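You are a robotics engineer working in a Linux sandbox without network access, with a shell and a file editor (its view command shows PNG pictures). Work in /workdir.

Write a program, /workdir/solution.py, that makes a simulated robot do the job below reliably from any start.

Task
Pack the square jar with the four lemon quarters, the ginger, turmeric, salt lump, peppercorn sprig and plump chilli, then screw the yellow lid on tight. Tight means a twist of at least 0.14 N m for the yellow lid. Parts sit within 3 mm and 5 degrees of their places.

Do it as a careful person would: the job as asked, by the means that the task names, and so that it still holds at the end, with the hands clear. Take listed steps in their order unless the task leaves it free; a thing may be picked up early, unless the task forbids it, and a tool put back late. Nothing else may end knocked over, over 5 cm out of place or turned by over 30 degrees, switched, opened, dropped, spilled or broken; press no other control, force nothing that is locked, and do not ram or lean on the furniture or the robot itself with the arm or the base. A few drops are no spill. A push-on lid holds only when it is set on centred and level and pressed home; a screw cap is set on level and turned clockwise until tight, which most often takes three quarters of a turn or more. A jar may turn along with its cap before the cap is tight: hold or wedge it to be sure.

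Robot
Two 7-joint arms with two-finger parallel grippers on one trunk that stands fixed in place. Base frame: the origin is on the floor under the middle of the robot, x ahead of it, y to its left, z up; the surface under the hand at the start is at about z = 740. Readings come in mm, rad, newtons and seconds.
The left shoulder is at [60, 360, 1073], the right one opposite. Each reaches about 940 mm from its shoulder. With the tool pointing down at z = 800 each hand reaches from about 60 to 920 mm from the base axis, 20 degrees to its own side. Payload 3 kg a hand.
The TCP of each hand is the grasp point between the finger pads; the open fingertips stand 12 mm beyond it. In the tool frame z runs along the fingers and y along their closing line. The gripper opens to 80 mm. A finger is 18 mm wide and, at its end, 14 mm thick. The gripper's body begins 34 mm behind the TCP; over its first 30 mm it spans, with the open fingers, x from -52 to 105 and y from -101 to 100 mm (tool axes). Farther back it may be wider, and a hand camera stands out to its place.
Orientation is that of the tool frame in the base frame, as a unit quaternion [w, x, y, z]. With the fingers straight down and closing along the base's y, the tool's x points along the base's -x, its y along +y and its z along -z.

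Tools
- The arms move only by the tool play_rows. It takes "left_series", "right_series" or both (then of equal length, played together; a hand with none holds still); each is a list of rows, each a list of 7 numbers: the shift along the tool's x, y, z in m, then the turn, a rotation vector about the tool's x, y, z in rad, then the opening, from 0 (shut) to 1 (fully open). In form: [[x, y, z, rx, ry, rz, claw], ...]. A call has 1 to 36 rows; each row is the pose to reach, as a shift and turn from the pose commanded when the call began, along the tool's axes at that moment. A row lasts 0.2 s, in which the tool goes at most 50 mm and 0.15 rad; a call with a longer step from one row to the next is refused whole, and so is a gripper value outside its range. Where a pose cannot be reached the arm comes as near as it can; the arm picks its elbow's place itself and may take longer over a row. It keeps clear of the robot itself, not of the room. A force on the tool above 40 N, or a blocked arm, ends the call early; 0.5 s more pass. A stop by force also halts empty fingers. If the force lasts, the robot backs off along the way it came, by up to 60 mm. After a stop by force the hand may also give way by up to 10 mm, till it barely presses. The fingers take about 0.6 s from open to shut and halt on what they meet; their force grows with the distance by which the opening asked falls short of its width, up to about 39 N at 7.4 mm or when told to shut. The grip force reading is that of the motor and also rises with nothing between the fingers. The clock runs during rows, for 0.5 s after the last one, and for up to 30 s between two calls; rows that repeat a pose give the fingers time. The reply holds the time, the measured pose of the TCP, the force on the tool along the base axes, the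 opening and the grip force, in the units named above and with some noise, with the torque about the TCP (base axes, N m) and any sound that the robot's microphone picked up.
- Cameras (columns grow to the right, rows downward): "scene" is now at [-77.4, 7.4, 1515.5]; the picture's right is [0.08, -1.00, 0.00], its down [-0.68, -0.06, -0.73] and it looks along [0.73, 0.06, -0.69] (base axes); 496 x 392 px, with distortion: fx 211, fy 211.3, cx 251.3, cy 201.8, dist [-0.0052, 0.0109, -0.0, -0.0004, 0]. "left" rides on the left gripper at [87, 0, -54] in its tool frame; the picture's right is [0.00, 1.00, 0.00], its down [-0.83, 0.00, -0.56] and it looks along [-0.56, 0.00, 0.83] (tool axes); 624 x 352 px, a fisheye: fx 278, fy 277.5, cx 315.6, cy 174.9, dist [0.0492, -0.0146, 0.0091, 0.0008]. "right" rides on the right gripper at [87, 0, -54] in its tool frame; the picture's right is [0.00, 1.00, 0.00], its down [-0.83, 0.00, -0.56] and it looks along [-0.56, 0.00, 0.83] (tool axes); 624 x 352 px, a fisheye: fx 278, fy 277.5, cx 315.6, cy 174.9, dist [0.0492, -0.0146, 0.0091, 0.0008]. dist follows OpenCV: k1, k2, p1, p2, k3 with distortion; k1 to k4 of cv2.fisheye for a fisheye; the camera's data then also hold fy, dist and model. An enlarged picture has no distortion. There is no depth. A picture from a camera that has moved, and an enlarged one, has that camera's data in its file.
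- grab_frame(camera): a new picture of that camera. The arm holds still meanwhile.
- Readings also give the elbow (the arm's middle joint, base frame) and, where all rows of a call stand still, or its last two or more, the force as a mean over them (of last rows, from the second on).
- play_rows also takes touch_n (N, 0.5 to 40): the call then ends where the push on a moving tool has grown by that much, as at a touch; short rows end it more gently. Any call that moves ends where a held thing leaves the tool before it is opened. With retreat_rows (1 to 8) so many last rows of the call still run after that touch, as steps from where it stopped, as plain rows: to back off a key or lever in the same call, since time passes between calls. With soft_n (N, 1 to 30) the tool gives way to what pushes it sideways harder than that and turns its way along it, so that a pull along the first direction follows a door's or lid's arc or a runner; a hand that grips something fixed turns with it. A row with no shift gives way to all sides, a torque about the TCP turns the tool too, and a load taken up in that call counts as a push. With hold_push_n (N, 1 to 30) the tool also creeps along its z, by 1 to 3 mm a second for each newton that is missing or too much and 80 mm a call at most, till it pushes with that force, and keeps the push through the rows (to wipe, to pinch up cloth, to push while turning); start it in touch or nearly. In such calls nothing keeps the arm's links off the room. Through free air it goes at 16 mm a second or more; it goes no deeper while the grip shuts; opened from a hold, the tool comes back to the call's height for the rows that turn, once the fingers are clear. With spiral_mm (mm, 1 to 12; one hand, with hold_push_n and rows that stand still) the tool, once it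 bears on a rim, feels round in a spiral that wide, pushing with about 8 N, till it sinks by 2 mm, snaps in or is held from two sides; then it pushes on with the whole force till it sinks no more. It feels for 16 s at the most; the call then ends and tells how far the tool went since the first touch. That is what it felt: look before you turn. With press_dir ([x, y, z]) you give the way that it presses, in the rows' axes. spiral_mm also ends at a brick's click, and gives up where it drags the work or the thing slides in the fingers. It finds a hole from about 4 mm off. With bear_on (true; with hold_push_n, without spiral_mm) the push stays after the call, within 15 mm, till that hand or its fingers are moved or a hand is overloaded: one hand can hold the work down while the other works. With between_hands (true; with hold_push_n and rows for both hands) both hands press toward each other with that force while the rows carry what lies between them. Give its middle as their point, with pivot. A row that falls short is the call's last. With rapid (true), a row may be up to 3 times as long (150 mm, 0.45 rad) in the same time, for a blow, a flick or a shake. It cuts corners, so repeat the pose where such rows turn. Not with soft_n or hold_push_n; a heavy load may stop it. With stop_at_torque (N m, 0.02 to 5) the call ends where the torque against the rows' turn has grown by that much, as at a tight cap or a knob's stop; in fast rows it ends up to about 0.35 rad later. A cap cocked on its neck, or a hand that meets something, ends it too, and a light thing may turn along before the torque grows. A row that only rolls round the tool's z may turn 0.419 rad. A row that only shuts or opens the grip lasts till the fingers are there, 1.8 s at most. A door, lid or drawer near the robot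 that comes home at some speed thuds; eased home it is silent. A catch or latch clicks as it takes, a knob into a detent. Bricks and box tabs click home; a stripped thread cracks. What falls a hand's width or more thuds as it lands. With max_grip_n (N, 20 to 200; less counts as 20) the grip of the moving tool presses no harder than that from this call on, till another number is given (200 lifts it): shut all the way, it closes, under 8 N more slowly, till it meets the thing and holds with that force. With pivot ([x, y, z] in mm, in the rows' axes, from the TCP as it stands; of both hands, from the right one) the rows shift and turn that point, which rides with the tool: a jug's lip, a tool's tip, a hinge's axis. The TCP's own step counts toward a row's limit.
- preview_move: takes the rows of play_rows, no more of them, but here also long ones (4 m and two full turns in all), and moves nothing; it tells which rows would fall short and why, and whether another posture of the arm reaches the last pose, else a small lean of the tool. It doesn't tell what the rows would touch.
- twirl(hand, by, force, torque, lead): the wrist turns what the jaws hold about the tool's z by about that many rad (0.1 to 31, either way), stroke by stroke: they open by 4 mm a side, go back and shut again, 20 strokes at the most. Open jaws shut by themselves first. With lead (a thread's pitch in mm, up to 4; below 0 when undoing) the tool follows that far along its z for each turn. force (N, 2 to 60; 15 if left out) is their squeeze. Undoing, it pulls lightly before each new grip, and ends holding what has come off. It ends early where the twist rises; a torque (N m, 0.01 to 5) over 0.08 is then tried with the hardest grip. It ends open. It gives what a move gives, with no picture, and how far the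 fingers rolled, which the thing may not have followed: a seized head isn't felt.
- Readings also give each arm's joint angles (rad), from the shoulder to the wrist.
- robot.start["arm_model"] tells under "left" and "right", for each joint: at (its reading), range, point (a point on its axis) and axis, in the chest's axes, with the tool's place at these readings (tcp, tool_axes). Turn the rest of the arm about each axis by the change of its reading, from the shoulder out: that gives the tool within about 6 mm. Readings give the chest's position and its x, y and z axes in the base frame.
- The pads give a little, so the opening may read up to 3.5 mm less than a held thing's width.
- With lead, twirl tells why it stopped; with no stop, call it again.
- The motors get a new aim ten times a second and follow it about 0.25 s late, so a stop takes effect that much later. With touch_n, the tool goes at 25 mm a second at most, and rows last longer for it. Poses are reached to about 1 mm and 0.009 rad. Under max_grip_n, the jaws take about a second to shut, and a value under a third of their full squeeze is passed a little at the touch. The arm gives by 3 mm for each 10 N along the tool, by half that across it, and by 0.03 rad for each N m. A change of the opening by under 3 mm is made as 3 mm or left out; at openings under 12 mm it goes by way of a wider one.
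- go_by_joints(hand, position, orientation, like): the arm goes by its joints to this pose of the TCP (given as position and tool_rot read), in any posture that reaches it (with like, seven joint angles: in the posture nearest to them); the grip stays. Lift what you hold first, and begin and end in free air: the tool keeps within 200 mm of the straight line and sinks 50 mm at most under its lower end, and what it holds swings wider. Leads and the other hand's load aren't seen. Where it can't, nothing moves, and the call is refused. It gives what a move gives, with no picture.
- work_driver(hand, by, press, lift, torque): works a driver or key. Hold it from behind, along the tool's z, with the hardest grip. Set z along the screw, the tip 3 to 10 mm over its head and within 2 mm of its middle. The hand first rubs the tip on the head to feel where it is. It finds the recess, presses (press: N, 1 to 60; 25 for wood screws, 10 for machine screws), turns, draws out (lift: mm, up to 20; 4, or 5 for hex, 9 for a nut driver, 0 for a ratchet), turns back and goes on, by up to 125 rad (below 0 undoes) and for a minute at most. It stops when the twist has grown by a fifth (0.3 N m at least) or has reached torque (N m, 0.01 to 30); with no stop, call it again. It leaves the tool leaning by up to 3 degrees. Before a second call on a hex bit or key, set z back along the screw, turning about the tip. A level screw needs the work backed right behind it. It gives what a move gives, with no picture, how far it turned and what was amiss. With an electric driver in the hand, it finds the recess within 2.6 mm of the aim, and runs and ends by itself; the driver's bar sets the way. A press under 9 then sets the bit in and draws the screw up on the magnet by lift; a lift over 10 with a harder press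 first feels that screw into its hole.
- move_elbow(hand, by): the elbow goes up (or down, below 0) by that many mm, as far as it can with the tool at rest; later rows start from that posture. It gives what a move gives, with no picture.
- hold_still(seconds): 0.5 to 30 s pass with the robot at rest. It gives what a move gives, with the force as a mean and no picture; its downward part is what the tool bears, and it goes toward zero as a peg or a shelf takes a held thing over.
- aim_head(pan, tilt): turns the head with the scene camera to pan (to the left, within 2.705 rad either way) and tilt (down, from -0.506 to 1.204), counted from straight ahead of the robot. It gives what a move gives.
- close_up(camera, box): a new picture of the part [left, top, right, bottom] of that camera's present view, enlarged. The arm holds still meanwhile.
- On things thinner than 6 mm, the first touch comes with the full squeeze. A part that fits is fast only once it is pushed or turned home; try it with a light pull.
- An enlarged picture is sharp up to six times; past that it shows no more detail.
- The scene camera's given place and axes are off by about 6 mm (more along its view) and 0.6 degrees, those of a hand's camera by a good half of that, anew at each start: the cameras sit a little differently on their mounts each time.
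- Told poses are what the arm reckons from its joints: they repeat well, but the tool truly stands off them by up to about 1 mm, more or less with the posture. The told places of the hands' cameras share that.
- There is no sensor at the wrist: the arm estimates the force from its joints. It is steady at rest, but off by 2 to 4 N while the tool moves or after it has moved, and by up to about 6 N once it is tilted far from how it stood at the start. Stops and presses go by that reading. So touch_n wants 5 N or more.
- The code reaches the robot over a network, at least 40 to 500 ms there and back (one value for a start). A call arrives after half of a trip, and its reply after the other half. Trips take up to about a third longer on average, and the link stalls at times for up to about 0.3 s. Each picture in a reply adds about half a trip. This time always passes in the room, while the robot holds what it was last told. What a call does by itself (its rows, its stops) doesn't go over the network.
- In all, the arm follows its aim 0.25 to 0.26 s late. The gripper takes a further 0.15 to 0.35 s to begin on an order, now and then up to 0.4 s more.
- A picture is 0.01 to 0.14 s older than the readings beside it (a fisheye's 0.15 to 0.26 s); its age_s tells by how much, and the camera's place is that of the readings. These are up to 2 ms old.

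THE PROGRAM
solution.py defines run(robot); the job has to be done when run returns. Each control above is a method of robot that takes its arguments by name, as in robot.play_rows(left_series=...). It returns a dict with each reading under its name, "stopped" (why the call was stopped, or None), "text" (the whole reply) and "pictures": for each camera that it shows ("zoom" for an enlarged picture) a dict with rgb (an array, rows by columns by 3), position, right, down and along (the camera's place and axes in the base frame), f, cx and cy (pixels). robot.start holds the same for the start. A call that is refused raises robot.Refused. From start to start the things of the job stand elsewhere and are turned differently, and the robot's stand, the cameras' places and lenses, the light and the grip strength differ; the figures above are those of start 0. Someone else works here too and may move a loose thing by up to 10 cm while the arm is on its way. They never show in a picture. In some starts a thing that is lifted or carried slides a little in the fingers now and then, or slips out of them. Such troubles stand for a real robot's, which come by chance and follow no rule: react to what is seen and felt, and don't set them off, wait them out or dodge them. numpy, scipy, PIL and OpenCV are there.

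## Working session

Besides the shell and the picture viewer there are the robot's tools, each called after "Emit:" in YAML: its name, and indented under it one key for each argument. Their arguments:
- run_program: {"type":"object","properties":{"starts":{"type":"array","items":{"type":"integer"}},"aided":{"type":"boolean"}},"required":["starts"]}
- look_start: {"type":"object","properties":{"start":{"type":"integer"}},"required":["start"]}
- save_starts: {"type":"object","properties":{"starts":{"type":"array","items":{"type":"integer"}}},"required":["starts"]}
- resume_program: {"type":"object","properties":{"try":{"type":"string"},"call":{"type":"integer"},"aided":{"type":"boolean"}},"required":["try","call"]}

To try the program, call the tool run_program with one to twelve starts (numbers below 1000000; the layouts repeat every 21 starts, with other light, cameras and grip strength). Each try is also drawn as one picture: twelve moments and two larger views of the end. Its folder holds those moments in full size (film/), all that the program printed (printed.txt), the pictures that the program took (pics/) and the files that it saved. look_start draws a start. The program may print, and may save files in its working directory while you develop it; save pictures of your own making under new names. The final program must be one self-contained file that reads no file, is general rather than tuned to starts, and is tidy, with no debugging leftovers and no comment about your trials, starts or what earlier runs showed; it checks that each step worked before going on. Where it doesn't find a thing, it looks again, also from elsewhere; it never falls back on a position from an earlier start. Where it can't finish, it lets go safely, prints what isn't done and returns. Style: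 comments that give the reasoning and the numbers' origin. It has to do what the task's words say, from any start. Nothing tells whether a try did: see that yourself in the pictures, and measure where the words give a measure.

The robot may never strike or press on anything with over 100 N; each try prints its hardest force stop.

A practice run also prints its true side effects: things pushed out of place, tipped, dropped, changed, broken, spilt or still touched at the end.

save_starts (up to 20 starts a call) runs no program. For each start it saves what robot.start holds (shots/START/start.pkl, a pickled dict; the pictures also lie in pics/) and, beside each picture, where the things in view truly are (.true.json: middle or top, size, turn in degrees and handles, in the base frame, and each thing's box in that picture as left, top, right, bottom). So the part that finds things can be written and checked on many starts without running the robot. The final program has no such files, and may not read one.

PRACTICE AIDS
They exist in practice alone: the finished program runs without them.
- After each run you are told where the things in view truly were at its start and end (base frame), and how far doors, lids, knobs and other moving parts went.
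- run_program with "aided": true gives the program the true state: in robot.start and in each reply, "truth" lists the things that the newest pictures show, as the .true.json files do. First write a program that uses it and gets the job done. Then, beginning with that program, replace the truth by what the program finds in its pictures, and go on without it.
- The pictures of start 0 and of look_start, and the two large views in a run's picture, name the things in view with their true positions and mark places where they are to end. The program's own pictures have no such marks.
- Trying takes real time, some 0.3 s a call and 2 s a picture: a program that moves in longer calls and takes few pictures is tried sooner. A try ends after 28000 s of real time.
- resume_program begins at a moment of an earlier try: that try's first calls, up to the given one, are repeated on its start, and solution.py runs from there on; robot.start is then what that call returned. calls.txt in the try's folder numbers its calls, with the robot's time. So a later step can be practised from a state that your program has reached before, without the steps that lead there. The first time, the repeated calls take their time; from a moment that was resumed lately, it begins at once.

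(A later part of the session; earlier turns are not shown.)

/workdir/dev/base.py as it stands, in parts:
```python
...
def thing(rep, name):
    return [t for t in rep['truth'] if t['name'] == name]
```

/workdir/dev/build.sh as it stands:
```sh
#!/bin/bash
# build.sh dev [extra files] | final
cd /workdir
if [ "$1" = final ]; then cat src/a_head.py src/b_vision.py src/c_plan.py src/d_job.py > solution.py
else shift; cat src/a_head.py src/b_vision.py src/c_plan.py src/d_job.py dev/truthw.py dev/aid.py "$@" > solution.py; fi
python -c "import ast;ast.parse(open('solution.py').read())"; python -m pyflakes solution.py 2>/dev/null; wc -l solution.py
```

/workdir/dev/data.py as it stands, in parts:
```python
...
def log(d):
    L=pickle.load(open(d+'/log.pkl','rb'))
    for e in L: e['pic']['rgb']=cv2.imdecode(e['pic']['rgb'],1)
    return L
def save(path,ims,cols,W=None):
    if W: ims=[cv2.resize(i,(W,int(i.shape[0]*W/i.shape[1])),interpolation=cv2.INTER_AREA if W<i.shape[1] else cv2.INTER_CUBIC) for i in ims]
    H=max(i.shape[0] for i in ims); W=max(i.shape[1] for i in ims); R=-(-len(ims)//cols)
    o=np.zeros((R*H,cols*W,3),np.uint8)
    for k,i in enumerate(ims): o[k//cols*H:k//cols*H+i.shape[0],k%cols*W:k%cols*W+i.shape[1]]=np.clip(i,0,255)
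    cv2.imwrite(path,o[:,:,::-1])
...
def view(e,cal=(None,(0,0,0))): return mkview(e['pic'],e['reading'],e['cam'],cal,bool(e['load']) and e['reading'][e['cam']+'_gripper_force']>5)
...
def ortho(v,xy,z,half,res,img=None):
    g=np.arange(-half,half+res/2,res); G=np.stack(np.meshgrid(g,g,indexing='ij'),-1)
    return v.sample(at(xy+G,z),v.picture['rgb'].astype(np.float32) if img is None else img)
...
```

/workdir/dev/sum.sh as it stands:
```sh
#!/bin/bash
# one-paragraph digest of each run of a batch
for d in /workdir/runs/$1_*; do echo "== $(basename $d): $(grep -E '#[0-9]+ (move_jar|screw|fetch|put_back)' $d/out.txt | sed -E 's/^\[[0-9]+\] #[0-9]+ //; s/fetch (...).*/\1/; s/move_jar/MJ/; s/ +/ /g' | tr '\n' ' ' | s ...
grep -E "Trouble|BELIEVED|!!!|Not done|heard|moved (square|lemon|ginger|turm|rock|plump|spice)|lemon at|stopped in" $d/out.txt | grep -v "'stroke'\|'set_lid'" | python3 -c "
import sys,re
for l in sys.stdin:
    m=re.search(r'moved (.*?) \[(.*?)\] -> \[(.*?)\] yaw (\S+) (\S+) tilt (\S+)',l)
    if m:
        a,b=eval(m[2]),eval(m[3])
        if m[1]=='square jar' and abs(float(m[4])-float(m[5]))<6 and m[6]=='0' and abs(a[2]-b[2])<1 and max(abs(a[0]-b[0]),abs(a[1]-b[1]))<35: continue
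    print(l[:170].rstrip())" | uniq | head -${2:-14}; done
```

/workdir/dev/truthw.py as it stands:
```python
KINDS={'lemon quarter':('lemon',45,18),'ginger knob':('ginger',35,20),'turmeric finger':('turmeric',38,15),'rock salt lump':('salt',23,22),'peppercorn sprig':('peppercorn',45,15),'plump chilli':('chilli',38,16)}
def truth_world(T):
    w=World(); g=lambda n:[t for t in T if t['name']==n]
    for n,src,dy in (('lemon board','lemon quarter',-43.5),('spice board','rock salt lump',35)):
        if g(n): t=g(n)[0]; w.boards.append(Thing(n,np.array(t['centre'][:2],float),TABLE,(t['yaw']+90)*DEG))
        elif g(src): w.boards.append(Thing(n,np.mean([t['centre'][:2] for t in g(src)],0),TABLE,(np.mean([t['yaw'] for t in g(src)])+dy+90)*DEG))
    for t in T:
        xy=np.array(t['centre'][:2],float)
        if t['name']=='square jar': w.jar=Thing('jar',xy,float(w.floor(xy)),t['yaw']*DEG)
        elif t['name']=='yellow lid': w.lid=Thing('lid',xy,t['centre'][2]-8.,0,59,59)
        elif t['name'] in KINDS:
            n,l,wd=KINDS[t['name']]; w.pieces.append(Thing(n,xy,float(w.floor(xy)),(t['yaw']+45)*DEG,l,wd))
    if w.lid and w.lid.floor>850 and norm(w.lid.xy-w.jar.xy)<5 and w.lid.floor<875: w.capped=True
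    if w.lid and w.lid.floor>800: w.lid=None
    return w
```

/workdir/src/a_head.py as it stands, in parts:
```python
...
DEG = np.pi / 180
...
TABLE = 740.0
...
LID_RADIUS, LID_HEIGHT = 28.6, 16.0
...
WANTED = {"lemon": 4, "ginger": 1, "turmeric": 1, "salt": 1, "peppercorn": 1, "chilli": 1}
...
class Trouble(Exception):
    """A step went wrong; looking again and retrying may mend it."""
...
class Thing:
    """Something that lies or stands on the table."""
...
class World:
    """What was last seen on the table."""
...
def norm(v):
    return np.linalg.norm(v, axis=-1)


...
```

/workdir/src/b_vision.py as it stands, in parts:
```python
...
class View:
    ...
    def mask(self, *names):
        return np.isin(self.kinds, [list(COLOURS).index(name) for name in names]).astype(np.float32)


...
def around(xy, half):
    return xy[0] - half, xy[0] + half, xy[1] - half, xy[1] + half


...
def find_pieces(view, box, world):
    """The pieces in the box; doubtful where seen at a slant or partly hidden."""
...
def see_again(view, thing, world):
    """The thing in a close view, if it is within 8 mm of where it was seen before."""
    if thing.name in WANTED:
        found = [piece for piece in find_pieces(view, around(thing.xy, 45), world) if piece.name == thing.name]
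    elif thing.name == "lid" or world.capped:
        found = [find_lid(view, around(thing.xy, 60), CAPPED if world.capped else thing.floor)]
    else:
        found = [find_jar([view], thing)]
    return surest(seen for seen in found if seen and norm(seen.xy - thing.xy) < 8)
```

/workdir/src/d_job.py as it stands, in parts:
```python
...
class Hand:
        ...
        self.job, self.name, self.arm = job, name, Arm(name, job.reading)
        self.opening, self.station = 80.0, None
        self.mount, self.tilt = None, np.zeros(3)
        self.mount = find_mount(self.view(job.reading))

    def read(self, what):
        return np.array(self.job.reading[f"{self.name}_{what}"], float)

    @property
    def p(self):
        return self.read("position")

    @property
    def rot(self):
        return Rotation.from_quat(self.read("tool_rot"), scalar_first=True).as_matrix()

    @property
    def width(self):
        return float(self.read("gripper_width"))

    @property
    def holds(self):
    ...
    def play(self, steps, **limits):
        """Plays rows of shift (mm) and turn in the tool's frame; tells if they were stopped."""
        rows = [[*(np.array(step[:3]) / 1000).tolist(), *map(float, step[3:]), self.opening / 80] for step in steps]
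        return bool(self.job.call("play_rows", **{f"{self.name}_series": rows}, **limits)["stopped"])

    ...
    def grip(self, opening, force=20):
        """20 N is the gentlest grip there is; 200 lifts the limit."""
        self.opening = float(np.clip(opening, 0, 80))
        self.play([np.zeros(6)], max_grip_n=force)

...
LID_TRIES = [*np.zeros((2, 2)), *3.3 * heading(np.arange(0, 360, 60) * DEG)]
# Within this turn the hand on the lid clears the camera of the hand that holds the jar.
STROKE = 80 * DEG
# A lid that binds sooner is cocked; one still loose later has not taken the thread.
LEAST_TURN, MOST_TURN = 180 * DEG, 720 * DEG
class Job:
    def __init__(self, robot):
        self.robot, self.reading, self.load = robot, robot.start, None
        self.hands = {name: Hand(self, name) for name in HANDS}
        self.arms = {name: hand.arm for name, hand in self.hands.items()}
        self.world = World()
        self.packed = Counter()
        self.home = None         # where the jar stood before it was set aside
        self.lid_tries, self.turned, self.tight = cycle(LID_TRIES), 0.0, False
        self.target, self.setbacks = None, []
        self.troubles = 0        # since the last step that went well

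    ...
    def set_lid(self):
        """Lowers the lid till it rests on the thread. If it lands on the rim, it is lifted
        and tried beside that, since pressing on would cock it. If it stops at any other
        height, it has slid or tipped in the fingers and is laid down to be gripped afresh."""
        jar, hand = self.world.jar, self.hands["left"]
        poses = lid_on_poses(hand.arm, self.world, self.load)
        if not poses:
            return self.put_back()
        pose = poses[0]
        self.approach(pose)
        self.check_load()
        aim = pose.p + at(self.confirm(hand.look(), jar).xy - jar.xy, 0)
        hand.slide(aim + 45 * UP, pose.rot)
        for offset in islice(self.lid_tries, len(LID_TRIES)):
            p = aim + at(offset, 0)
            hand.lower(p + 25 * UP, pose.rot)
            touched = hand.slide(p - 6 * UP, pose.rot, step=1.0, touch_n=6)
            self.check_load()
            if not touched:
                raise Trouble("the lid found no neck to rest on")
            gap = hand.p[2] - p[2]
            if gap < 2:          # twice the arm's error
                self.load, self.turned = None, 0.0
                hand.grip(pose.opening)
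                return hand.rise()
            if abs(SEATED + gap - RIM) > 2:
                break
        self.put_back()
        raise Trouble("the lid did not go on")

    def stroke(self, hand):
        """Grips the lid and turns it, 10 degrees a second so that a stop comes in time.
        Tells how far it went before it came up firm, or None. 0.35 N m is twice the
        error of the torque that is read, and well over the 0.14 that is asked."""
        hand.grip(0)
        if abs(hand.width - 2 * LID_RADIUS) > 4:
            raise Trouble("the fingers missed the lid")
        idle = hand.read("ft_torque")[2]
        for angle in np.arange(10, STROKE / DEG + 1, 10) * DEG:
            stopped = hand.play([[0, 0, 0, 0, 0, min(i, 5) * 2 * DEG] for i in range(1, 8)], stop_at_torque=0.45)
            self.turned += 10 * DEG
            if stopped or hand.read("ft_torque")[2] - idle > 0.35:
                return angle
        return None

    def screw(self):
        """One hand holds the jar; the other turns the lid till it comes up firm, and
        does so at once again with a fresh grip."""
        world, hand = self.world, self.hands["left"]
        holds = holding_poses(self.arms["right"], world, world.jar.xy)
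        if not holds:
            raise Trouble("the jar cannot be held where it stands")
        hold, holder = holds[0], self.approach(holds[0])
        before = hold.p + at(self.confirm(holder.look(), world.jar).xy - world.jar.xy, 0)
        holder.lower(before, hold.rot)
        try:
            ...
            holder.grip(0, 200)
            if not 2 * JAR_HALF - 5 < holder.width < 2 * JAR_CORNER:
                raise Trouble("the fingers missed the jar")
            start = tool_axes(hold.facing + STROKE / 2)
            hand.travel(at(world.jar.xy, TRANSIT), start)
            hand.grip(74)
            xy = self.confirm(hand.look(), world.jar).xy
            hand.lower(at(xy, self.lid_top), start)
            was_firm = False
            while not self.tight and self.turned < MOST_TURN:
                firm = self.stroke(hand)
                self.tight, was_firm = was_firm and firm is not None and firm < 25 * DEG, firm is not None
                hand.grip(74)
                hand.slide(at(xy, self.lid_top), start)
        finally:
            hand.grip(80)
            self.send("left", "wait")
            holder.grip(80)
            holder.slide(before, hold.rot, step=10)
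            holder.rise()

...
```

```bash
cd /workdir/runs && grep -h -A1 'Trouble' 047_start110/out.txt 047_start111/out.txt | cut -c1-160; grep -A60 ' screw$' 047_start113/out.txt | cut -c1-130 | grep -v "stopped in"; grep 'moved yellow' 047_start113/out.txt; grep -A4 'fetch lemon' 047_start107/out.txt | grep -v survey | cut -c1-140
```

```text
Trouble: the lid is no longer there
   [477] moved yellow lid [601.0, 160.0, 748.0] -> [575.0, 186.0, 748.0] yaw -97.0 -98.0 tilt 0
--
Trouble: the lid is no longer there
   [514] moved yellow lid [689.0, 162.0, 748.0] -> [696.0, 179.0, 748.0] yaw -96.0 -96.0 tilt 0
[576] #55 screw
       confirm lid 1.0 doubt 0.12 
       confirm lid 0.9 doubt 0.18 
   turned 10 torque -0.04 False [792.1 107.7 875.2] [ 0.8  1.5 -1.1] 58.1
   turned 20 torque -0.04 False [792.  107.9 875.1] [ 0.4  1.8 -0.2] 58.1
   turned 30 torque -0.02 False [791.9 108.1 875. ] [ 0.2  3.  -1. ] 58.1
   turned 40 torque 0.07 False [792.  107.7 874.9] [ 0.6  5.  -1.5] 58.1
   turned 50 torque -0.02 False [792.1 107.9 874.8] [-2.9  2.8 -0.5] 58.1
   turned 60 torque 0.08 False [792.  108.2 874.5] [-0.4  4.3 -0.2] 58.1
   turned 70 torque 0.09 False [792.3 107.9 874.3] [-2.2  5.9  1.1] 58.1
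   turned 80 torque 0.08 False [792.2 108.1 874.3] [-0.7  4.7  0.8] 58.1
   turned 90 torque -0.06 False [792.1 107.6 873.8] [ 0.   1.3 -1. ] 58.1
   turned 100 torque 0.02 False [791.9 107.7 873.7] [-0.7  1.1  1.5] 58.1
   turned 110 torque 0.10 False [791.8 107.8 873.6] [-1.7  0.1  1. ] 58.1
   turned 120 torque -0.01 False [791.7 108.  873.5] [-0.2  1.5  1.4] 58.1
   turned 130 torque -0.01 False [792.2 108.1 873.4] [-0.5  2.5 -0.5] 58.1
   turned 140 torque 0.06 False [792.2 108.  873.4] [0.7 1.7 0.8] 58.1
   turned 150 torque 0.00 False [792.4 107.9 873.3] [-0.6  3.1 -1.2] 58.1
   turned 160 torque 0.11 False [792.4 108.1 873.2] [-0.2  2.3 -0.7] 58.1
   turned 170 torque -0.02 False [792.  107.8 873.2] [0.3 3.6 1.2] 58.1
   turned 180 torque 0.08 False [792.2 108.  873. ] [-1.7  1.6  1.4] 58.1
   turned 190 torque 0.00 False [792.2 108.2 872.9] [-1.3  0.7 -0.2] 58.1
   turned 200 torque 0.06 False [792.  108.3 872.9] [-0.1  1.2  0.3] 58.1
   turned 210 torque 0.12 False [792.1 108.4 872.7] [ 1.4  1.  -0.4] 58.1
   turned 220 torque -0.02 False [791.8 108.3 872.9] [ 2.   2.4 -1.2] 58.1
   turned 230 torque 0.04 False [791.8 108.2 873.1] [ 1.4  2.5 -3.2] 58.1
   turned 240 torque 0.07 False [792.  108.4 872.6] [0.4 2.8 0.1] 58.1
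   turned 250 torque 0.02 False [791.9 107.6 872.3] [-1.8  1.9 -0.1] 57.8
   turned 260 torque 0.03 False [791.9 107.7 872.2] [-1.4  1.1  1.1] 57.8
   turned 270 torque 0.00 False [791.7 107.8 872.1] [0.1 3.  0.9] 57.8
   turned 280 torque 0.02 False [791.8 107.8 872. ] [-1.1  3.3  0.4] 57.8
   turned 290 torque 0.06 False [791.7 107.8 871.7] [-2.2  3.   0.8] 57.8
   turned 300 torque -0.04 False [791.6 107.8 871.7] [-1.2  4.1  1.1] 57.8
   turned 310 torque 0.05 False [791.6 108.  871.5] [1.1 4.  0.5] 57.8
   turned 320 torque 0.14 False [791.6 108.  871.5] [-0.8  3.2  0. ] 57.8
   turned 330 torque 0.08 False [792.1 107.8 871.3] [-2.1  1.5 -2.5] 57.8
   turned 340 torque 0.05 False [792.1 108.  871.2] [-0.3  1.8 -1. ] 57.8
   turned 350 torque 0.28 False [791.9 108.  871.3] [ 0.1  0.3 -1. ] 57.8
   turned 360 torque 0.26 False [792.  108.  871.2] [-1.2  1.9 -1.9] 57.8
   turned 370 torque 0.29 False [791.9 107.7 871.4] [-0.4  3.7  0.7] 58.1
   turned 380 torque 0.27 False [792.5 107.7 872.2] [-1.   1.4  0.9] 57.4
   turned 390 torque 0.39 False [792.6 108.1 872.1] [0.1 2.  0.7] 57.8
   turned 400 torque 0.24 False [792.7 108.  872.2] [-0.2  2.8  1.3] 57.8
   turned 410 torque 0.04 True [791.7 107.1 871.6] [-0.2  2.3  0.6] 57.1
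   turned 420 torque 0.34 False [792.2 107.9 871.1] [-1.1  1.5  2.3] 57.4
   turned 430 torque 0.32 False [792.4 108.1 871.1] [-0.7  1.1  1.9] 58.1
   turned 440 torque 0.17 False [792.1 107.5 871.2] [-1.8  0.   0.7] 57.8
   turned 450 torque 0.51 False [791.8 108.  871.5] [ 0.1 -1.5  1.3] 57.4
   turned 460 torque 0.23 False [792.2 107.8 871.6] [-1.   4.5  2.5] 57.1
   turned 470 torque 0.40 False [792.3 108.  871.6] [2.  1.7 0.5] 57.8
   [790] moved yellow lid [793.0, 108.0, 867.0] -> [793.0, 108.0, 863.0] yaw -103.0 -103.0 tilt 0
       survey #59 capped jar 3.7/0 boards ['0.08', '0.02'] jar 0.00
The jar is packed and its lid is tight.
end 802.1 cpu 60 [('pepper', 791.0), ('lemon ', 765.0), ('rock s', 770.0), ('ginger', 769.0), ('turmer', 781.0), ('plump ', 779.0)
   [572] moved yellow lid [792.0, 106.0, 956.0] -> [793.0, 108.0, 867.0] yaw -102.0 -103.0 tilt 0
   [790] moved yellow lid [793.0, 108.0, 867.0] -> [793.0, 108.0, 863.0] yaw -103.0 -103.0 tilt 0
[44] #8 fetch lemon [819.7 320.3] left facing -349 lean 30 cost 1.6
       confirm lem 4.1 doubt 0.70 
       fetch width 15.1 force 18.9
       confirm jar 1.6/17 doubt 0.42 
--
[132] #15 fetch lemon [836.  240.9] left facing -312 lean 10 cost 5.5
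       confirm lem 3.8 doubt 0.61 
       fetch width 14.9 force 17.7
       confirm jar 2.9/17 doubt 0.40 
[179] #19 fetch lemon [905.8 347.6] left facing -341 lean 30 cost 1.6
       confirm lem 5.3 doubt 0.82 
       fetch width 15.1 force 17.9
       confirm jar 2.1/17 doubt 0.41 
[234] #23 fetch lemon [925.7 276.6] left facing -0 lean 30 cost 2.0
Trouble: the lemon is no longer there
[269] #26 fetch lemon [925.6 276.7] left facing -3 lean 30 cost 1.9
       confirm lem 9.6 !!![925.6 276.7] doubt 1.18 BELIEVED
       fetch width 12.4 force 6.0
       confirm jar 1.8/17 doubt 0.43 
```

```bash
cd /workdir && export OMP_NUM_THREADS=1 OPENBLAS_NUM_THREADS=1 && cat > dev/v1.py <<'EOF'
exec(open('/workdir/dev/data.py').read())
L=log('/workdir/runs/047_start107'); ims=[]
for i in (21,23,26):
    e=L[i]; v=view(e,e['cal']); print(i,e['cam'],e['tags'])
    w=World(jar=Thing('jar',np.array([808.,116])),boards=[Thing('white board',np.array([877.,299]),TABLE,-70*DEG)])
    print([(p.name,p.xy,p.floor,round(p.doubt,2)) for p in find_pieces(v,around(np.array([925.7,276.6]),45),w)],[t['centre'] for t in e['truth'] if 'lemon' in t['name']])
    xy=np.array([934.,273]); ims+= [ortho(v,xy,758,45,.25),ortho(v,xy,758,45,.25,np.dstack([v.mask('lemon','lid'),v.mask('ginger'),v.mask('peppercorn')])*255)]
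save('/workdir/pics/far.png',ims,6,260)
EOF
python dev/v1.py
```

```text
21 left ['look', 'look_from', 'survey', 'g', 'step']
[('lemon', array([926.06, 276.65]), 750.0, np.float64(1.14))] [[808.0, 121.0, 762.0], [934.0, 272.0, 759.0], [878.0, 299.0, 745.0]]
23 left ['look', 'fetch', 'g', 'go_for', 'step']
[('lemon', array([934.02, 276.58]), 750.0, np.float64(0.73))] [[934.0, 272.0, 759.0], [878.0, 299.0, 745.0]]
26 left ['look', 'fetch', 'g', 'go_for', 'step']
[('lemon', array([933.99, 276.58]), 750.0, np.float64(0.75))] [[934.0, 272.0, 759.0], [878.0, 299.0, 745.0]]
```

View /workdir/pics/far.png

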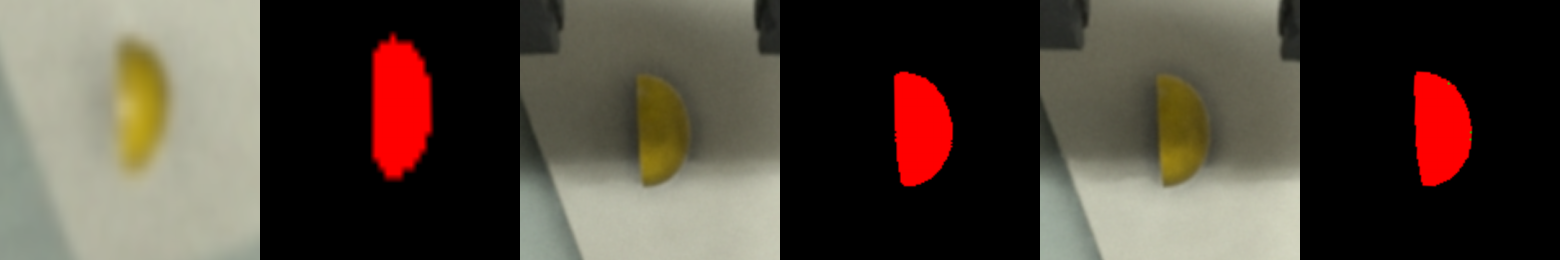

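```bash
cd /workdir && python - <<'EOF'
p='src/b_vision.py'; s=open(p).read()
s=s.replace('''    """The thing in a close view, if it is within 8 mm of where it was seen before."""
''','''    """The thing in a close view, if it is where it was seen before: to within 8 mm, or 13
    for a piece, whose sides mislead a slanting view."""
''')
s=s.replace("norm(seen.xy - thing.xy) < 8)\n","norm(seen.xy - thing.xy) < (13 if thing.name in WANTED else 8))\n")
open(p,'w').write(s)

p='src/d_job.py'; s=open(p).read()
a=s.index('    def stroke'); b=s.index('    def screw')
s=s[:a]+'''    def stroke(self, hand):
        """Grips the lid and turns it notch by notch, slowly, so that a stop comes in time.
        Tells after how many notches it came up firm, or None. Firm is well over the
        0.14 N m that are asked: a stop at 0.45, or the 0.3 at which the fingers slip, which
        is told from the loose lid's torque by the mean of three readings (error 0.04)."""
        hand.grip(0)
        if abs(hand.width - 2 * LID_RADIUS) > 4:
            raise Trouble("the fingers missed the lid")
        for notches in range(1, round(STROKE / NOTCH) + 1):
            stopped = hand.play([[0, 0, 0, 0, 0, min(i / 5, 1) * NOTCH] for i in range(1, 8)], stop_at_torque=0.45)
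            self.torques.append(hand.read("ft_torque")[2])
            if stopped or np.mean(self.torques[-3:]) > np.median(self.torques) + 0.18:
                return notches
        return None

'''+s[b:]
s=s.replace("firm is not None and firm < 25 * DEG","firm is not None and firm <= 3")
s=s.replace("STROKE = 80 * DEG\n","STROKE, NOTCH = 80 * DEG, 10 * DEG\n")
s=s.replace('''        self.lid_tries, self.turned, self.tight = cycle(LID_TRIES), 0.0, False
''','''        self.lid_tries = cycle(LID_TRIES)
        self.torques = []        # one for each notch that the lid has been turned
        self.tight = False
''')
s=s.replace("self.load, self.turned = None, 0.0","self.load, self.torques = None, []")
s=s.replace('''    @property
    def lid_top(self):''','''    @property
    def turned(self):
        return len(self.torques) * NOTCH

    @property
    def lid_top(self):''')
open(p,'w').write(s)
p='dev/sum.sh'; s=open(p).read()
s=s.replace("""grep -v "'stroke'\\|'set_lid'" ""","""grep -v "'stroke'\\|'set_lid'\\|'slide', 'slide'" """)
open(p,'w').write(s)
EOF
dev/build.sh dev; python - <<'EOF'
# replay the firm rule on logged torques
import glob,re,numpy as np
rows=[]
for f in sorted(glob.glob('/workdir/runs/0[34]*/out.txt')):
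    T=[(float(m[1]),float(m[2]),m[3]=='True') for m in re.finditer(r'turned (\d+) torque (\S+) (\w+)',open(f).read())]
    if len(T)<30: continue
    t=[x[1] for x in T]; ex=[np.mean(t[max(0,i-2):i+1])-np.median(t[:i+1]) for i in range(len(t))]
    first=next((T[i][0] for i in range(len(t)) if T[i][2] or ex[i]>0.18),None)
    rows.append((f.split('/')[-2],round(max(ex[:32]),2),first,T[-1][0],round(np.std(t[:32]),3),round(np.median(t[:32]),2)))
print(len(rows),'max excess while loose',sorted(r[1] for r in rows)[-10:]); print('first firm',sorted(r[2] or 0 for r in rows)); print('std',np.percentile([r[4] for r in rows],[0,50,100]))
print([r for r in rows if r[1]>0.14 or not r[2] or r[2]<350])
EOF
```

```text
1358 solution.py
49 max excess while loose [np.float64(0.09), np.float64(0.1), np.float64(0.1), np.float64(0.1), np.float64(0.11), np.float64(0.11), np.float64(0.11), np.float64(0.12), np.float64(0.12), np.float64(0.2)]
first firm [10.0, 320.0, 350.0, 360.0, 360.0, 360.0, 360.0, 360.0, 360.0, 360.0, 360.0, 370.0, 370.0, 370.0, 370.0, 370.0, 370.0, 370.0, 370.0, 370.0, 370.0, 370.0, 370.0, 370.0, 370.0, 370.0, 370.0, 370.0, 370.0, 370.0, 370.0, 370.0, 370.0, 370.0, 370.0, 370.0, 370.0, 370.0, 370.0, 370.0, 370.0, 370.0, 370.0, 370.0, 370.0, 370.0, 380.0, 380.0, 400.0]
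std [0.044 0.073 0.122]
[('033_start1089', np.float64(0.08), 10.0, 390.0, np.float64(0.108), np.float64(0.04)), ('038_start54', np.float64(0.2), 320.0, 380.0, np.float64(0.122), np.float64(0.22))]
```

```bash
cd /workdir/runs && for d in 033_start1089 038_start54; do echo $d; grep '   turned' $d/out.txt | awk '{printf "%s:%s%s ", $2,$4,($5=="True"?"*":"")} END{print ""}'; grep '   turned' $d/out.txt | sed -n '1p;2p;8p;30p;32p'; done
```

```text
033_start1089
10:-0.08* 20:0.01 30:0.08 40:0.05 50:0.09 60:0.04 70:-0.10 80:0.07 90:0.13 100:-0.08 110:-0.10 120:-0.01 130:0.03 140:-0.08 150:0.14 160:-0.08 170:-0.03 180:0.07 190:0.16 200:0.12 210:-0.13 220:0.16 230:0.22 240:-0.06 250:0.21 260:0.00 270:0.03 280:0.00 290:0.27 300:0.04 310:-0.12 320:0.20 330:-0.09 340:0.13 350:0.02 360:0.26 370:-0.25* 380:0.23 390:0.12* 
   turned 10 torque -0.08 True [805.2 119.3 872.3] [-0.6 -0.6 -2. ] 58.1
   turned 20 torque 0.01 False [804.4 118.3 872.1] [ 0.4 -1.   0.2] 58.0
   turned 80 torque 0.07 False [804.3 119.1 871.1] [ 0.1 -0.2 -0.8] 58.0
   turned 300 torque 0.04 False [804.6 118.4 871.7] [-0.3  0.5 -2.1] 57.3
   turned 320 torque 0.20 False [804.7 118.6 871.8] [-0.2  2.  -5.4] 57.3
038_start54
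10:0.23 20:0.25 30:0.28 40:0.10 50:0.26 60:0.13 70:0.28 80:0.17 90:0.22 100:0.26 110:0.00 120:0.01 130:0.20 140:0.19 150:0.48 160:0.24 170:0.33 180:0.16 190:0.11 200:0.23 210:0.06 220:0.26 230:0.14 240:0.12 250:0.30 260:0.25 270:0.05 280:0.10 290:0.09 300:0.49 310:0.35 320:0.44 330:0.24 340:0.29 350:0.51 360:0.44 370:0.24* 380:0.00* 
   turned 10 torque 0.23 False [792.6 132.3 874.7] [ 1.5  0.1 -0.1] 58.2
   turned 20 torque 0.25 False [792.6 132.3 874.6] [0.5 0.2 0.7] 58.2
   turned 80 torque 0.17 False [792.6 132.4 874.6] [ 0.6  0.7 -1. ] 58.2
   turned 300 torque 0.49 False [793.1 132.4 871.9] [-1.9 -0.1  0.8] 57.7
   turned 320 torque 0.44 False [792.8 132.5 872.2] [-0.2  0.7 -2.8] 57.7
```

```bash
cd /workdir && python - <<'EOF'
p='src/d_job.py'; s=open(p).read()
a=s.index('    def stroke'); b=s.index('    def screw')
s=s[:a]+'''    def stroke(self, hand):
        """Grips the lid and turns it notch by notch, slowly, so that a stop comes in time.
        Tells whether it was firm within three notches. Firm is well over the 0.14 N m
        that are asked: a stop at 0.45, or the 0.3 at which the fingers slip, which is
        told from the loose lid's torque by the mean of three readings (error 0.06)."""
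        hand.grip(0)
        if abs(hand.width - 2 * LID_RADIUS) > 4:
            raise Trouble("the fingers missed the lid")
        for notches in range(1, round(STROKE / NOTCH) + 1):
            stopped = hand.play([[0, 0, 0, 0, 0, min(i / 5, 1) * NOTCH] for i in range(1, 8)], stop_at_torque=0.45)
            self.torques.append(hand.read("ft_torque")[2])
            loose = np.mean(self.torques[:round(LEAST_TURN / NOTCH)])
            if stopped or notches >= 3 and np.mean(self.torques[-3:]) > loose + 0.18:
                break
        return notches <= 3

'''+s[b:]
s=s.replace('''            was_firm = False
            while not self.tight and self.turned < MOST_TURN:
                firm = self.stroke(hand)
                self.tight, was_firm = was_firm and firm is not None and firm <= 3, firm is not None
''','''            firm = 0
            while not self.tight and self.turned < MOST_TURN:
                firm = firm + 1 if self.stroke(hand) else 0
                self.tight = firm == 3
''')
s=s.replace('''the other turns the lid till it comes up firm, and
        does so at once again with a fresh grip."""''','''the other turns the lid till it is firm in three
        fresh grips running, as one reading may deceive."""''')
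open(p,'w').write(s)
EOF
dev/build.sh dev; sed -n '/def screw/,/def go_for/p' src/d_job.py
```

```text
1359 solution.py
    def screw(self):
        """One hand holds the jar; the other turns the lid till it is firm in three
        fresh grips running, as one reading may deceive."""
        world, hand = self.world, self.hands["left"]
        holds = holding_poses(self.arms["right"], world, world.jar.xy)
        if not holds:
            raise Trouble("the jar cannot be held where it stands")
        hold, holder = holds[0], self.approach(holds[0])
        before = hold.p + at(self.confirm(holder.look(), world.jar).xy - world.jar.xy, 0)
        holder.lower(before, hold.rot)
        try:
            holder.lower(before + at(BACK_OFF * heading(hold.facing), 0), hold.rot)
            holder.grip(0, 200)
            if not 2 * JAR_HALF - 5 < holder.width < 2 * JAR_CORNER:
                raise Trouble("the fingers missed the jar")
            start = tool_axes(hold.facing + STROKE / 2)
            hand.travel(at(world.jar.xy, TRANSIT), start)
            hand.grip(74)
            xy = self.confirm(hand.look(), world.jar).xy
            hand.lower(at(xy, self.lid_top), start)
            firm = 0
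            while not self.tight and self.turned < MOST_TURN:
                firm = firm + 1 if self.stroke(hand) else 0
                self.tight = firm == 3
                hand.grip(74)
                hand.slide(at(xy, self.lid_top), start)
        finally:
            hand.grip(80)
            self.send("left", "wait")
            holder.grip(80)
            holder.slide(before, hold.rot, step=10)
            holder.rise()

    def go_for(self, things):
```

Emit:
run_program:
  starts: [113,107,115,116,117,118,119,120,121,122,123,124]
  aided: true

```text
start 113: the program ran to its end; ended at 815 s after 344 calls; force stops 0; side effects: none; picture: runs/048_start113/film.png
truly, at the start (base frame, mm): square jar middle [797.0, 115.0, 804.0], turned -68.0 degrees; lemon quarter middle [710.0, 353.0, 759.0], turned -85.0 degrees; lemon quarter middle [663.0, 288.0, 759.0], turned -60.0 degrees; lemon quarter middle [791.0, 300.0, 759.0], turned -68.0 degrees; lemon quarter middle [747.0, 239.0, 759.0], turned -93.0 degrees; ginger knob middle [691.0, 2.0, 759.0], turned -65.0 degrees; turmeric finger middle [675.0, -81.0, 758.0], turned -50.0 degrees; rock salt lump middle [743.0, -56.0, 759.0], turned -140.0 degrees; peppercorn sprig middle [812.0, -26.0, 757.0], turned -55.0 degrees; plump chilli middle [788.0, -120.0, 757.0], turned -58.0 degrees; yellow lid middle [707.0, 123.0, 748.0], turned -87.0 degrees; spice board middle [744.0, -55.0, 745.0], turned -105.0 degrees
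truly, at the end (base frame, mm): square jar middle [794.0, 106.0, 804.0], turned -70.0 degrees; yellow lid middle [794.0, 106.0, 863.0], turned -104.0 degrees

start 107: the program ran to its end; ended at 806 s after 339 calls; force stops 0; side effects: none; picture: runs/048_start107/film.png
truly, at the start (base frame, mm): square jar middle [825.0, 120.0, 804.0], turned -107.0 degrees; lemon quarter middle [823.0, 316.0, 759.0], turned -35.0 degrees; lemon quarter middle [843.0, 239.0, 759.0], turned -10.0 degrees; lemon quarter middle [915.0, 345.0, 759.0], turned -18.0 degrees; lemon quarter middle [934.0, 273.0, 759.0], turned -43.0 degrees; ginger knob middle [624.0, -34.0, 759.0], turned -40.0 degrees; turmeric finger middle [644.0, -115.0, 758.0], turned -25.0 degrees; rock salt lump middle [695.0, -63.0, 759.0], turned -115.0 degrees; peppercorn sprig middle [745.0, -7.0, 757.0], turned -30.0 degrees; plump chilli middle [764.0, -102.0, 757.0], turned -32.0 degrees; yellow lid middle [682.0, 97.0, 748.0], turned -125.0 degrees; spice board middle [696.0, -62.0, 745.0], turned -80.0 degrees
truly, at the end (base frame, mm): square jar middle [810.0, 116.0, 804.0], turned -110.0 degrees; yellow lid middle [810.0, 116.0, 863.0], turned -114.0 degrees

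start 115: the program ran to its end; ended at 740 s after 336 calls; force stops 0; side effects: none; picture: runs/048_start115/film.png
truly, at the start (base frame, mm): square jar middle [769.0, 114.0, 804.0], turned -79.0 degrees; lemon quarter middle [768.0, 328.0, 759.0], turned -62.0 degrees; lemon quarter middle [750.0, 250.0, 759.0], turned -37.0 degrees; lemon quarter middle [863.0, 312.0, 759.0], turned -45.0 degrees; lemon quarter middle [847.0, 238.0, 759.0], turned -70.0 degrees; ginger knob middle [654.0, 1.0, 759.0], turned -47.0 degrees; turmeric finger middle [664.0, -83.0, 758.0], turned -32.0 degrees; rock salt lump middle [721.0, -38.0, 759.0], turned -122.0 degrees; peppercorn sprig middle [778.0, 11.0, 757.0], turned -37.0 degrees; plump chilli middle [784.0, -86.0, 757.0], turned -40.0 degrees; yellow lid middle [646.0, 114.0, 748.0], turned -84.0 degrees; spice board middle [722.0, -37.0, 745.0], turned -87.0 degrees
truly, at the end (base frame, mm): square jar middle [765.0, 106.0, 804.0], turned -81.0 degrees; yellow lid middle [765.0, 106.0, 863.0], turned -87.0 degrees

start 116: the program ran to its end; ended at 809 s after 368 calls; force stops 0; side effects: none; picture: runs/048_start116/film.png
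truly, at the start (base frame, mm): square jar middle [830.0, 100.0, 804.0], turned -112.0 degrees; lemon quarter middle [756.0, 360.0, 759.0], turned -69.0 degrees; lemon quarter middle [729.0, 285.0, 759.0], turned -44.0 degrees; lemon quarter middle [848.0, 332.0, 759.0], turned -52.0 degrees; lemon quarter middle [823.0, 261.0, 759.0], turned -77.0 degrees; ginger knob middle [673.0, -53.0, 759.0], turned -50.0 degrees; turmeric finger middle [678.0, -136.0, 758.0], turned -35.0 degrees; rock salt lump middle [738.0, -95.0, 759.0], turned -125.0 degrees; peppercorn sprig middle [796.0, -48.0, 757.0], turned -40.0 degrees; plump chilli middle [798.0, -145.0, 757.0], turned -42.0 degrees; yellow lid middle [719.0, 47.0, 748.0], turned -95.0 degrees; spice board middle [738.0, -94.0, 745.0], turned -90.0 degrees; lemon board middle [792.0, 315.0, 745.0], turned -104.0 degrees
truly, at the end (base frame, mm): square jar middle [809.0, 107.0, 804.0], turned -115.0 degrees; yellow lid middle [809.0, 107.0, 863.0], turned -111.0 degrees

start 117: the program ran to its end; ended at 673 s after 311 calls; force stops 0; side effects: none; picture: runs/048_start117/film.png
truly, at the start (base frame, mm): square jar middle [804.0, 135.0, 804.0], turned -115.0 degrees; lemon quarter middle [696.0, 382.0, 759.0], turned -77.0 degrees; lemon quarter middle [659.0, 311.0, 759.0], turned -52.0 degrees; lemon quarter middle [784.0, 340.0, 759.0], turned -60.0 degrees; lemon quarter middle [749.0, 274.0, 759.0], turned -85.0 degrees; ginger knob middle [634.0, -8.0, 759.0], turned -63.0 degrees; turmeric finger middle [620.0, -91.0, 758.0], turned -48.0 degrees; rock salt lump middle [687.0, -64.0, 759.0], turned -138.0 degrees; peppercorn sprig middle [755.0, -32.0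, 757.0], turned -53.0 degrees; plump chilli middle [734.0, -127.0, 757.0], turned -56.0 degrees; yellow lid middle [699.0, 154.0, 748.0], turned -84.0 degrees; spice board middle [688.0, -63.0, 745.0], turned -103.0 degrees; lemon board middle [725.0, 332.0, 745.0], turned -112.0 degrees
truly, at the end (base frame, mm): square jar middle [805.0, 136.0, 804.0], turned -117.0 degrees; yellow lid middle [805.0, 136.0, 863.0], turned -73.0 degrees

start 118: the program ran to its end; ended at 708 s after 328 calls; force stops 0; side effects: none; picture: runs/048_start118/film.png
truly, at the start (base frame, mm): square jar middle [742.0, 93.0, 804.0], turned -86.0 degrees; lemon quarter middle [755.0, 367.0, 759.0], turned -93.0 degrees; lemon quarter middle [700.0, 309.0, 759.0], turned -68.0 degrees; lemon quarter middle [828.0, 304.0, 759.0], turned -76.0 degrees; lemon quarter middle [777.0, 249.0, 759.0], turned -101.0 degrees; ginger knob middle [655.0, -19.0, 759.0], turned -58.0 degrees; turmeric finger middle [649.0, -103.0, 758.0], turned -43.0 degrees; rock salt lump middle [714.0, -70.0, 759.0], turned -133.0 degrees; peppercorn sprig middle [778.0, -32.0, 757.0], turned -48.0 degrees; plump chilli middle [767.0, -128.0, 757.0], turned -50.0 degrees; yellow lid middle [618.0, 95.0, 748.0], turned -67.0 degrees; lemon board middle [770.0, 311.0, 745.0], turned -128.0 degrees; spice board middle [715.0, -69.0, 745.0], turned -98.0 degrees
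truly, at the end (base frame, mm): square jar middle [747.0, 110.0, 804.0], turned -88.0 degrees; yellow lid middle [747.0, 110.0, 863.0], turned -69.0 degrees

start 119: the program ran to its end; ended at 641 s after 311 calls; force stops 0; side effects: none; picture: runs/048_start119/film.png
truly, at the start (base frame, mm): square jar middle [798.0, 123.0, 804.0], turned -94.0 degrees; lemon quarter middle [653.0, 343.0, 759.0], turned -32.0 degrees; lemon quarter middle [677.0, 266.0, 759.0], turned -7.0 degrees; lemon quarter middle [744.0, 376.0, 759.0], turned -15.0 degrees; lemon quarter middle [766.0, 304.0, 759.0], turned -40.0 degrees; ginger knob middle [637.0, -19.0, 759.0], turned -38.0 degrees; turmeric finger middle [659.0, -100.0, 758.0], turned -23.0 degrees; rock salt lump middle [709.0, -46.0, 759.0], turned -113.0 degrees; peppercorn sprig middle [757.0, 11.0, 757.0], turned -28.0 degrees; plump chilli middle [778.0, -83.0, 757.0], turned -31.0 degrees; yellow lid middle [636.0, 156.0, 748.0], turned -93.0 degrees; lemon board middle [709.0, 328.0, 745.0], turned -67.0 degrees; spice board middle [709.0, -45.0, 745.0], turned -78.0 degrees
truly, at the end (base frame, mm): square jar middle [797.0, 121.0, 804.0], turned -96.0 degrees; yellow lid middle [797.0, 121.0, 863.0], turned -111.0 degrees; lemon board middle [709.0, 328.0, 745.0], turned -67.0 degrees

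start 120: the program ran to its end; ended at 716 s after 339 calls; force stops 0; side effects: none; picture: runs/048_start120/film.png
truly, at the start (base frame, mm): square jar middle [807.0, 104.0, 804.0], turned -102.0 degrees; lemon quarter middle [739.0, 351.0, 759.0], turned -42.0 degrees; lemon quarter middle [749.0, 271.0, 759.0], turned -17.0 degrees; lemon quarter middle [834.0, 367.0, 759.0], turned -25.0 degrees; lemon quarter middle [844.0, 292.0, 759.0], turned -50.0 degrees; ginger knob middle [719.0, 0.0, 759.0], turned -63.0 degrees; turmeric finger middle [706.0, -82.0, 758.0], turned -48.0 degrees; rock salt lump middle [773.0, -55.0, 759.0], turned -138.0 degrees; peppercorn sprig middle [840.0, -22.0, 757.0], turned -53.0 degrees; plump chilli middle [821.0, -117.0, 757.0], turned -55.0 degrees; yellow lid middle [705.0, 124.0, 748.0], turned -129.0 degrees; spice board middle [774.0, -54.0, 745.0], turned -103.0 degrees; lemon board middle [792.0, 326.0, 745.0], turned -77.0 degrees
truly, at the end (base frame, mm): square jar middle [809.0, 126.0, 804.0], turned -110.0 degrees; yellow lid middle [809.0, 126.0, 863.0], turned -136.0 degrees

start 121: the program ran to its end; ended at 723 s after 321 calls; force stops 0; side effects: none; picture: runs/048_start121/film.png
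truly, at the start (base frame, mm): square jar middle [773.0, 101.0, 804.0], turned -100.0 degrees; lemon quarter middle [715.0, 288.0, 759.0], turned -47.0 degrees; lemon quarter middle [719.0, 208.0, 759.0], turned -22.0 degrees; lemon quarter middle [811.0, 297.0, 759.0], turned -30.0 degrees; lemon quarter middle [815.0, 222.0, 759.0], turned -55.0 degrees; ginger knob middle [740.0, -5.0, 759.0], turned -62.0 degrees; turmeric finger middle [728.0, -88.0, 758.0], turned -47.0 degrees; rock salt lump middle [795.0, -60.0, 759.0], turned -137.0 degrees; peppercorn sprig middle [862.0, -26.0, 757.0], turned -52.0 degrees; plump chilli middle [844.0, -121.0, 757.0], turned -54.0 degrees; yellow lid middle [693.0, 108.0, 748.0], turned -86.0 degrees; lemon board middle [765.0, 260.0, 745.0], turned -82.0 degrees
truly, at the end (base frame, mm): square jar middle [776.0, 101.0, 804.0], turned -102.0 degrees; yellow lid middle [776.0, 101.0, 863.0], turned -102.0 degrees

start 122: the program ran to its end; ended at 696 s after 338 calls; force stops 0; side effects: none; picture: runs/048_start122/film.png
truly, at the start (base frame, mm): square jar middle [777.0, 89.0, 804.0], turned -80.0 degrees; lemon quarter middle [734.0, 295.0, 759.0], turned -18.0 degrees; lemon quarter middle [776.0, 227.0, 759.0], turned 7.0 degrees; lemon quarter middle [814.0, 349.0, 759.0], turned -1.0 degrees; lemon quarter middle [854.0, 285.0, 759.0], turned -26.0 degrees; ginger knob middle [731.0, -25.0, 759.0], turned -48.0 degrees; turmeric finger middle [740.0, -108.0, 758.0], turned -33.0 degrees; rock salt lump middle [798.0, -64.0, 759.0], turned -123.0 degrees; peppercorn sprig middle [855.0, -16.0, 757.0], turned -38.0 degrees; plump chilli middle [860.0, -112.0, 757.0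], turned -40.0 degrees; yellow lid middle [644.0, 94.0, 748.0], turned -78.0 degrees; lemon board middle [792.0, 295.0, 745.0], turned -53.0 degrees; spice board middle [798.0, -63.0, 745.0], turned -88.0 degrees
truly, at the end (base frame, mm): square jar middle [760.0, 107.0, 804.0], turned -82.0 degrees; yellow lid middle [760.0, 107.0, 863.0], turned -79.0 degrees

start 123: the program ran to its end; ended at 854 s after 344 calls; force stops 0; side effects: none; picture: runs/048_start123/film.png
truly, at the start (base frame, mm): square jar middle [794.0, 133.0, 804.0], turned -79.0 degrees; lemon quarter middle [649.0, 337.0, 759.0], turned -26.0 degrees; lemon quarter middle [681.0, 263.0, 759.0], turned -1.0 degrees; lemon quarter middle [735.0, 380.0, 759.0], turned -9.0 degrees; lemon quarter middle [766.0, 311.0, 759.0], turned -34.0 degrees; ginger knob middle [726.0, 0.0, 759.0], turned -68.0 degrees; turmeric finger middle [706.0, -81.0, 758.0], turned -53.0 degrees; rock salt lump middle [775.0, -60.0, 759.0], turned -143.0 degrees; peppercorn sprig middle [845.0, -33.0, 757.0], turned -58.0 degrees; plump chilli middle [818.0, -126.0, 757.0], turned -60.0 degrees; yellow lid middle [679.0, 147.0, 748.0], turned -82.0 degrees; lemon board middle [706.0, 329.0, 745.0], turned -61.0 degrees; spice board middle [776.0, -59.0, 745.0], turned -108.0 degrees
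truly, at the end (base frame, mm): square jar middle [791.0, 115.0, 804.0], turned -83.0 degrees; yellow lid middle [791.0, 115.0, 863.0], turned -83.0 degrees; lemon board middle [706.0, 329.0, 745.0], turned -61.0 degrees

start 124: the program ran to its end; ended at 863 s after 361 calls; force stops 0; side effects: none; picture: runs/048_start124/film.png
truly, at the start (base frame, mm): square jar middle [801.0, 111.0, 804.0], turned -90.0 degrees; lemon quarter middle [717.0, 290.0, 759.0], turned -55.0 degrees; lemon quarter middle [709.0, 210.0, 759.0], turned -30.0 degrees; lemon quarter middle [813.0, 286.0, 759.0], turned -38.0 degrees; lemon quarter middle [806.0, 211.0, 759.0], turned -63.0 degrees; ginger knob middle [715.0, 1.0, 759.0], turned -56.0 degrees; turmeric finger middle [712.0, -83.0, 758.0], turned -41.0 degrees; rock salt lump middle [775.0, -47.0, 759.0], turned -131.0 degrees; peppercorn sprig middle [838.0, -7.0, 757.0], turned -46.0 degrees; plump chilli middle [830.0, -103.0, 757.0], turned -48.0 degrees; yellow lid middle [696.0, 117.0, 748.0], turned -82.0 degrees; lemon board middle [763.0, 255.0, 745.0], turned -90.0 degrees; spice board middle [776.0, -46.0, 745.0], turned -96.0 degrees
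truly, at the end (base frame, mm): square jar middle [792.0, 113.0, 804.0], turned -92.0 degrees; yellow lid middle [792.0, 113.0, 863.0], turned -84.0 degrees
```

```bash
cd /workdir && dev/sum.sh 048
```

```text
== 048_start107: lMJ [824.5 118.9] [808. 116.] lllgtspc lid screw  | turned 400  | seat 0.4 
       survey #8  jar 1.3/2 | lid 1.4 | chi 1.5 | lem 5.0 | pep 1.5 | sal 2.0 | tur 1.6 | gin 3.4 | lem 5.7 | lem 2.6 | lem 8.9 !!![906.4 347.2] boards ['0.13', '0.06'] j
       survey #12  jar 1.1/2 | lid 1.3 | gin 3.1 | tur 2.3 | sal 1.3 | pep 1.6 | chi 2.9 | lem 7.3 | lem 9.5 !!![905.8 347.2] | lem 9.6 !!![925.2 276.9] boards ['0.18', '
       survey #15  jar 2.5/2 | lid 3.2 | gin 4.2 | tur 1.0 | sal 2.9 | pep 3.4 | chi 3.3 | lem 7.3 | lem 9.1 !!![906.3 347.6] | lem 8.9 !!![926.2 277.2] boards ['0.12', '
       survey #19  jar 2.3/2 | lid 2.9 | gin 4.2 | tur 1.2 | sal 2.6 | pep 2.4 | chi 3.1 | lem 9.0 !!![906.3 347.2] | lem 8.7 !!![926.1 276.7] boards ['0.13', '0.06'] jar
       survey #23  jar 2.5/2 | lid 2.9 | gin 4.1 | tur 1.3 | sal 2.6 | pep 2.2 | chi 3.7 | lem 9.3 !!![925.4 276.7] boards ['0.13', '0.07'] jar 0.56
== 048_start113: llllgtspc MJ [795.6 115.9] [792. 108.] lid screw  | turned 450  | seat 0.1 
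== 048_start115: llllgtspc MJ [770.2 113.9] [768. 108.] lid screw  | turned 420  | seat 0.7 
== 048_start116: llllgtspc MJ [829.3 100.4] [808. 108.] lid lid screw  | turned 420  | seat 0.3 
   [503] lemon at [793.0, 111.0, 754.0] tilt 120
Trouble: the fingers missed the lid
== 048_start117: llllgtspc lid screw  | turned 400  | seat 0.4 
== 048_start118: llllgin tur sal MJ [741.1 93.3] [744. 108.] pep chi lid screw  | turned 400  | seat 0.4 
== 048_start119: llllgtspc lid screw  | turned 400  | seat 0.2 
== 048_start120: llllgin tur sal MJ [806.1 104.2] [808. 124.] pep chi lid screw  | turned 420  | seat 0.6 
== 048_start121: llllgtspc lid screw  | turned 400  | seat 0.3 
== 048_start122: llllgin tur sal MJ [773.7 90.1] [760. 108.] pep chi lid screw  | turned 390  | seat 0.4 
       survey #12  jar 3.0/8 | lid 0.3 | gin 4.1 | tur 1.0 | lem 5.5 | sal 4.6 | lem 6.9 | lem 8.0 !!![846.6 288.1] | chi 4.1 | pep 4.5 boards ['0.11', '0.06'] jar 0.55
       survey #20  jar 3.5/8 | lid 0.9 | gin 3.2 | tur 1.5 | sal 3.5 | lem 8.2 !!![846.4 288.1] | chi 4.0 | pep 4.4 boards ['0.13', '0.05'] jar 0.54
== 048_start123: llllgtspc MJ [792.4 133.1] [792. 116.] lid screw  | turned 400  | seat 0.3 
== 048_start124: llllgin tur sal MJ [800.7 110. ] [808. 124.] pep chi MJ [807.6 123.6] [792. 116.] lid screw  | turned 390  | seat 0.4 
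   [332] moved rock salt lump [775.0, -47.0, 759.0] -> [777.0, -49.0, 759.0] yaw -131.0 -130.0 tilt 0
```

```bash
cd /workdir/runs && grep -B3 -A4 'Trouble' 048_start116/out.txt | cut -c1-170; for d in 048_*; do grep '   turned' $d/out.txt | tail -n +35 | awk '{printf "%s:%s%s ", $2,$4,($5=="True"?"*":"")} END{print ""}'; done
```

```text
       survey #51  jar 0.5/1 | lid 1.9 boards ['0.08', '0.03'] jar 0.46
[522] #51 fetch lid [720.3  45.6] left facing 210 lean 0 cost 0.0
       confirm lid 1.4 doubt 0.03 
Trouble: the fingers missed the lid
   [555] moved yellow lid [719.0, 47.0, 748.0] -> [700.0, 142.0, 748.0] yaw -95.0 -93.0 tilt 0
       survey #56  jar 0.6/1 | lid 1.7 boards ['0.12', '0.03'] jar 0.53
[574] #56 fetch lid [700.9 140.6] left facing 195 lean 0 cost 0.0
       confirm lid 1.8 doubt 0.04 
350:0.34 360:0.29 370:0.28* 380:-0.01* 390:0.18* 400:0.31* 
350:0.11 360:0.17 370:0.38 380:0.24 390:0.43 400:0.31 410:0.37 420:0.32 430:0.16 440:0.24 450:-0.02* 
350:0.13 360:0.11 370:-0.20* 380:-0.23* 390:-0.09* 400:0.33 410:0.50 420:0.42 
350:0.23 360:0.28 370:0.06* 380:0.18 390:-0.06* 400:0.01 410:-0.04* 420:-0.03* 
350:0.26 360:0.39 370:0.21* 380:0.09* 390:0.12* 400:0.08* 
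350:0.28 360:0.34 370:0.49 380:0.01* 390:-0.15* 400:0.03* 
350:0.14 360:0.24 370:0.57 380:-0.22* 390:-0.10* 400:-0.07* 
350:0.20 360:0.26 370:0.68 380:0.41 390:0.50 400:0.44 410:-0.06* 420:-0.01* 
350:0.35 360:0.42 370:0.60 380:0.13* 390:0.19* 400:-0.01* 
350:0.35 360:0.21 370:-0.08* 380:-0.23* 390:-0.17* 
350:0.09 360:0.13 370:0.43 380:-0.21* 390:-0.34* 400:-0.24* 
350:0.12 360:0.42 370:-0.09* 380:0.03* 390:-0.03* 
```

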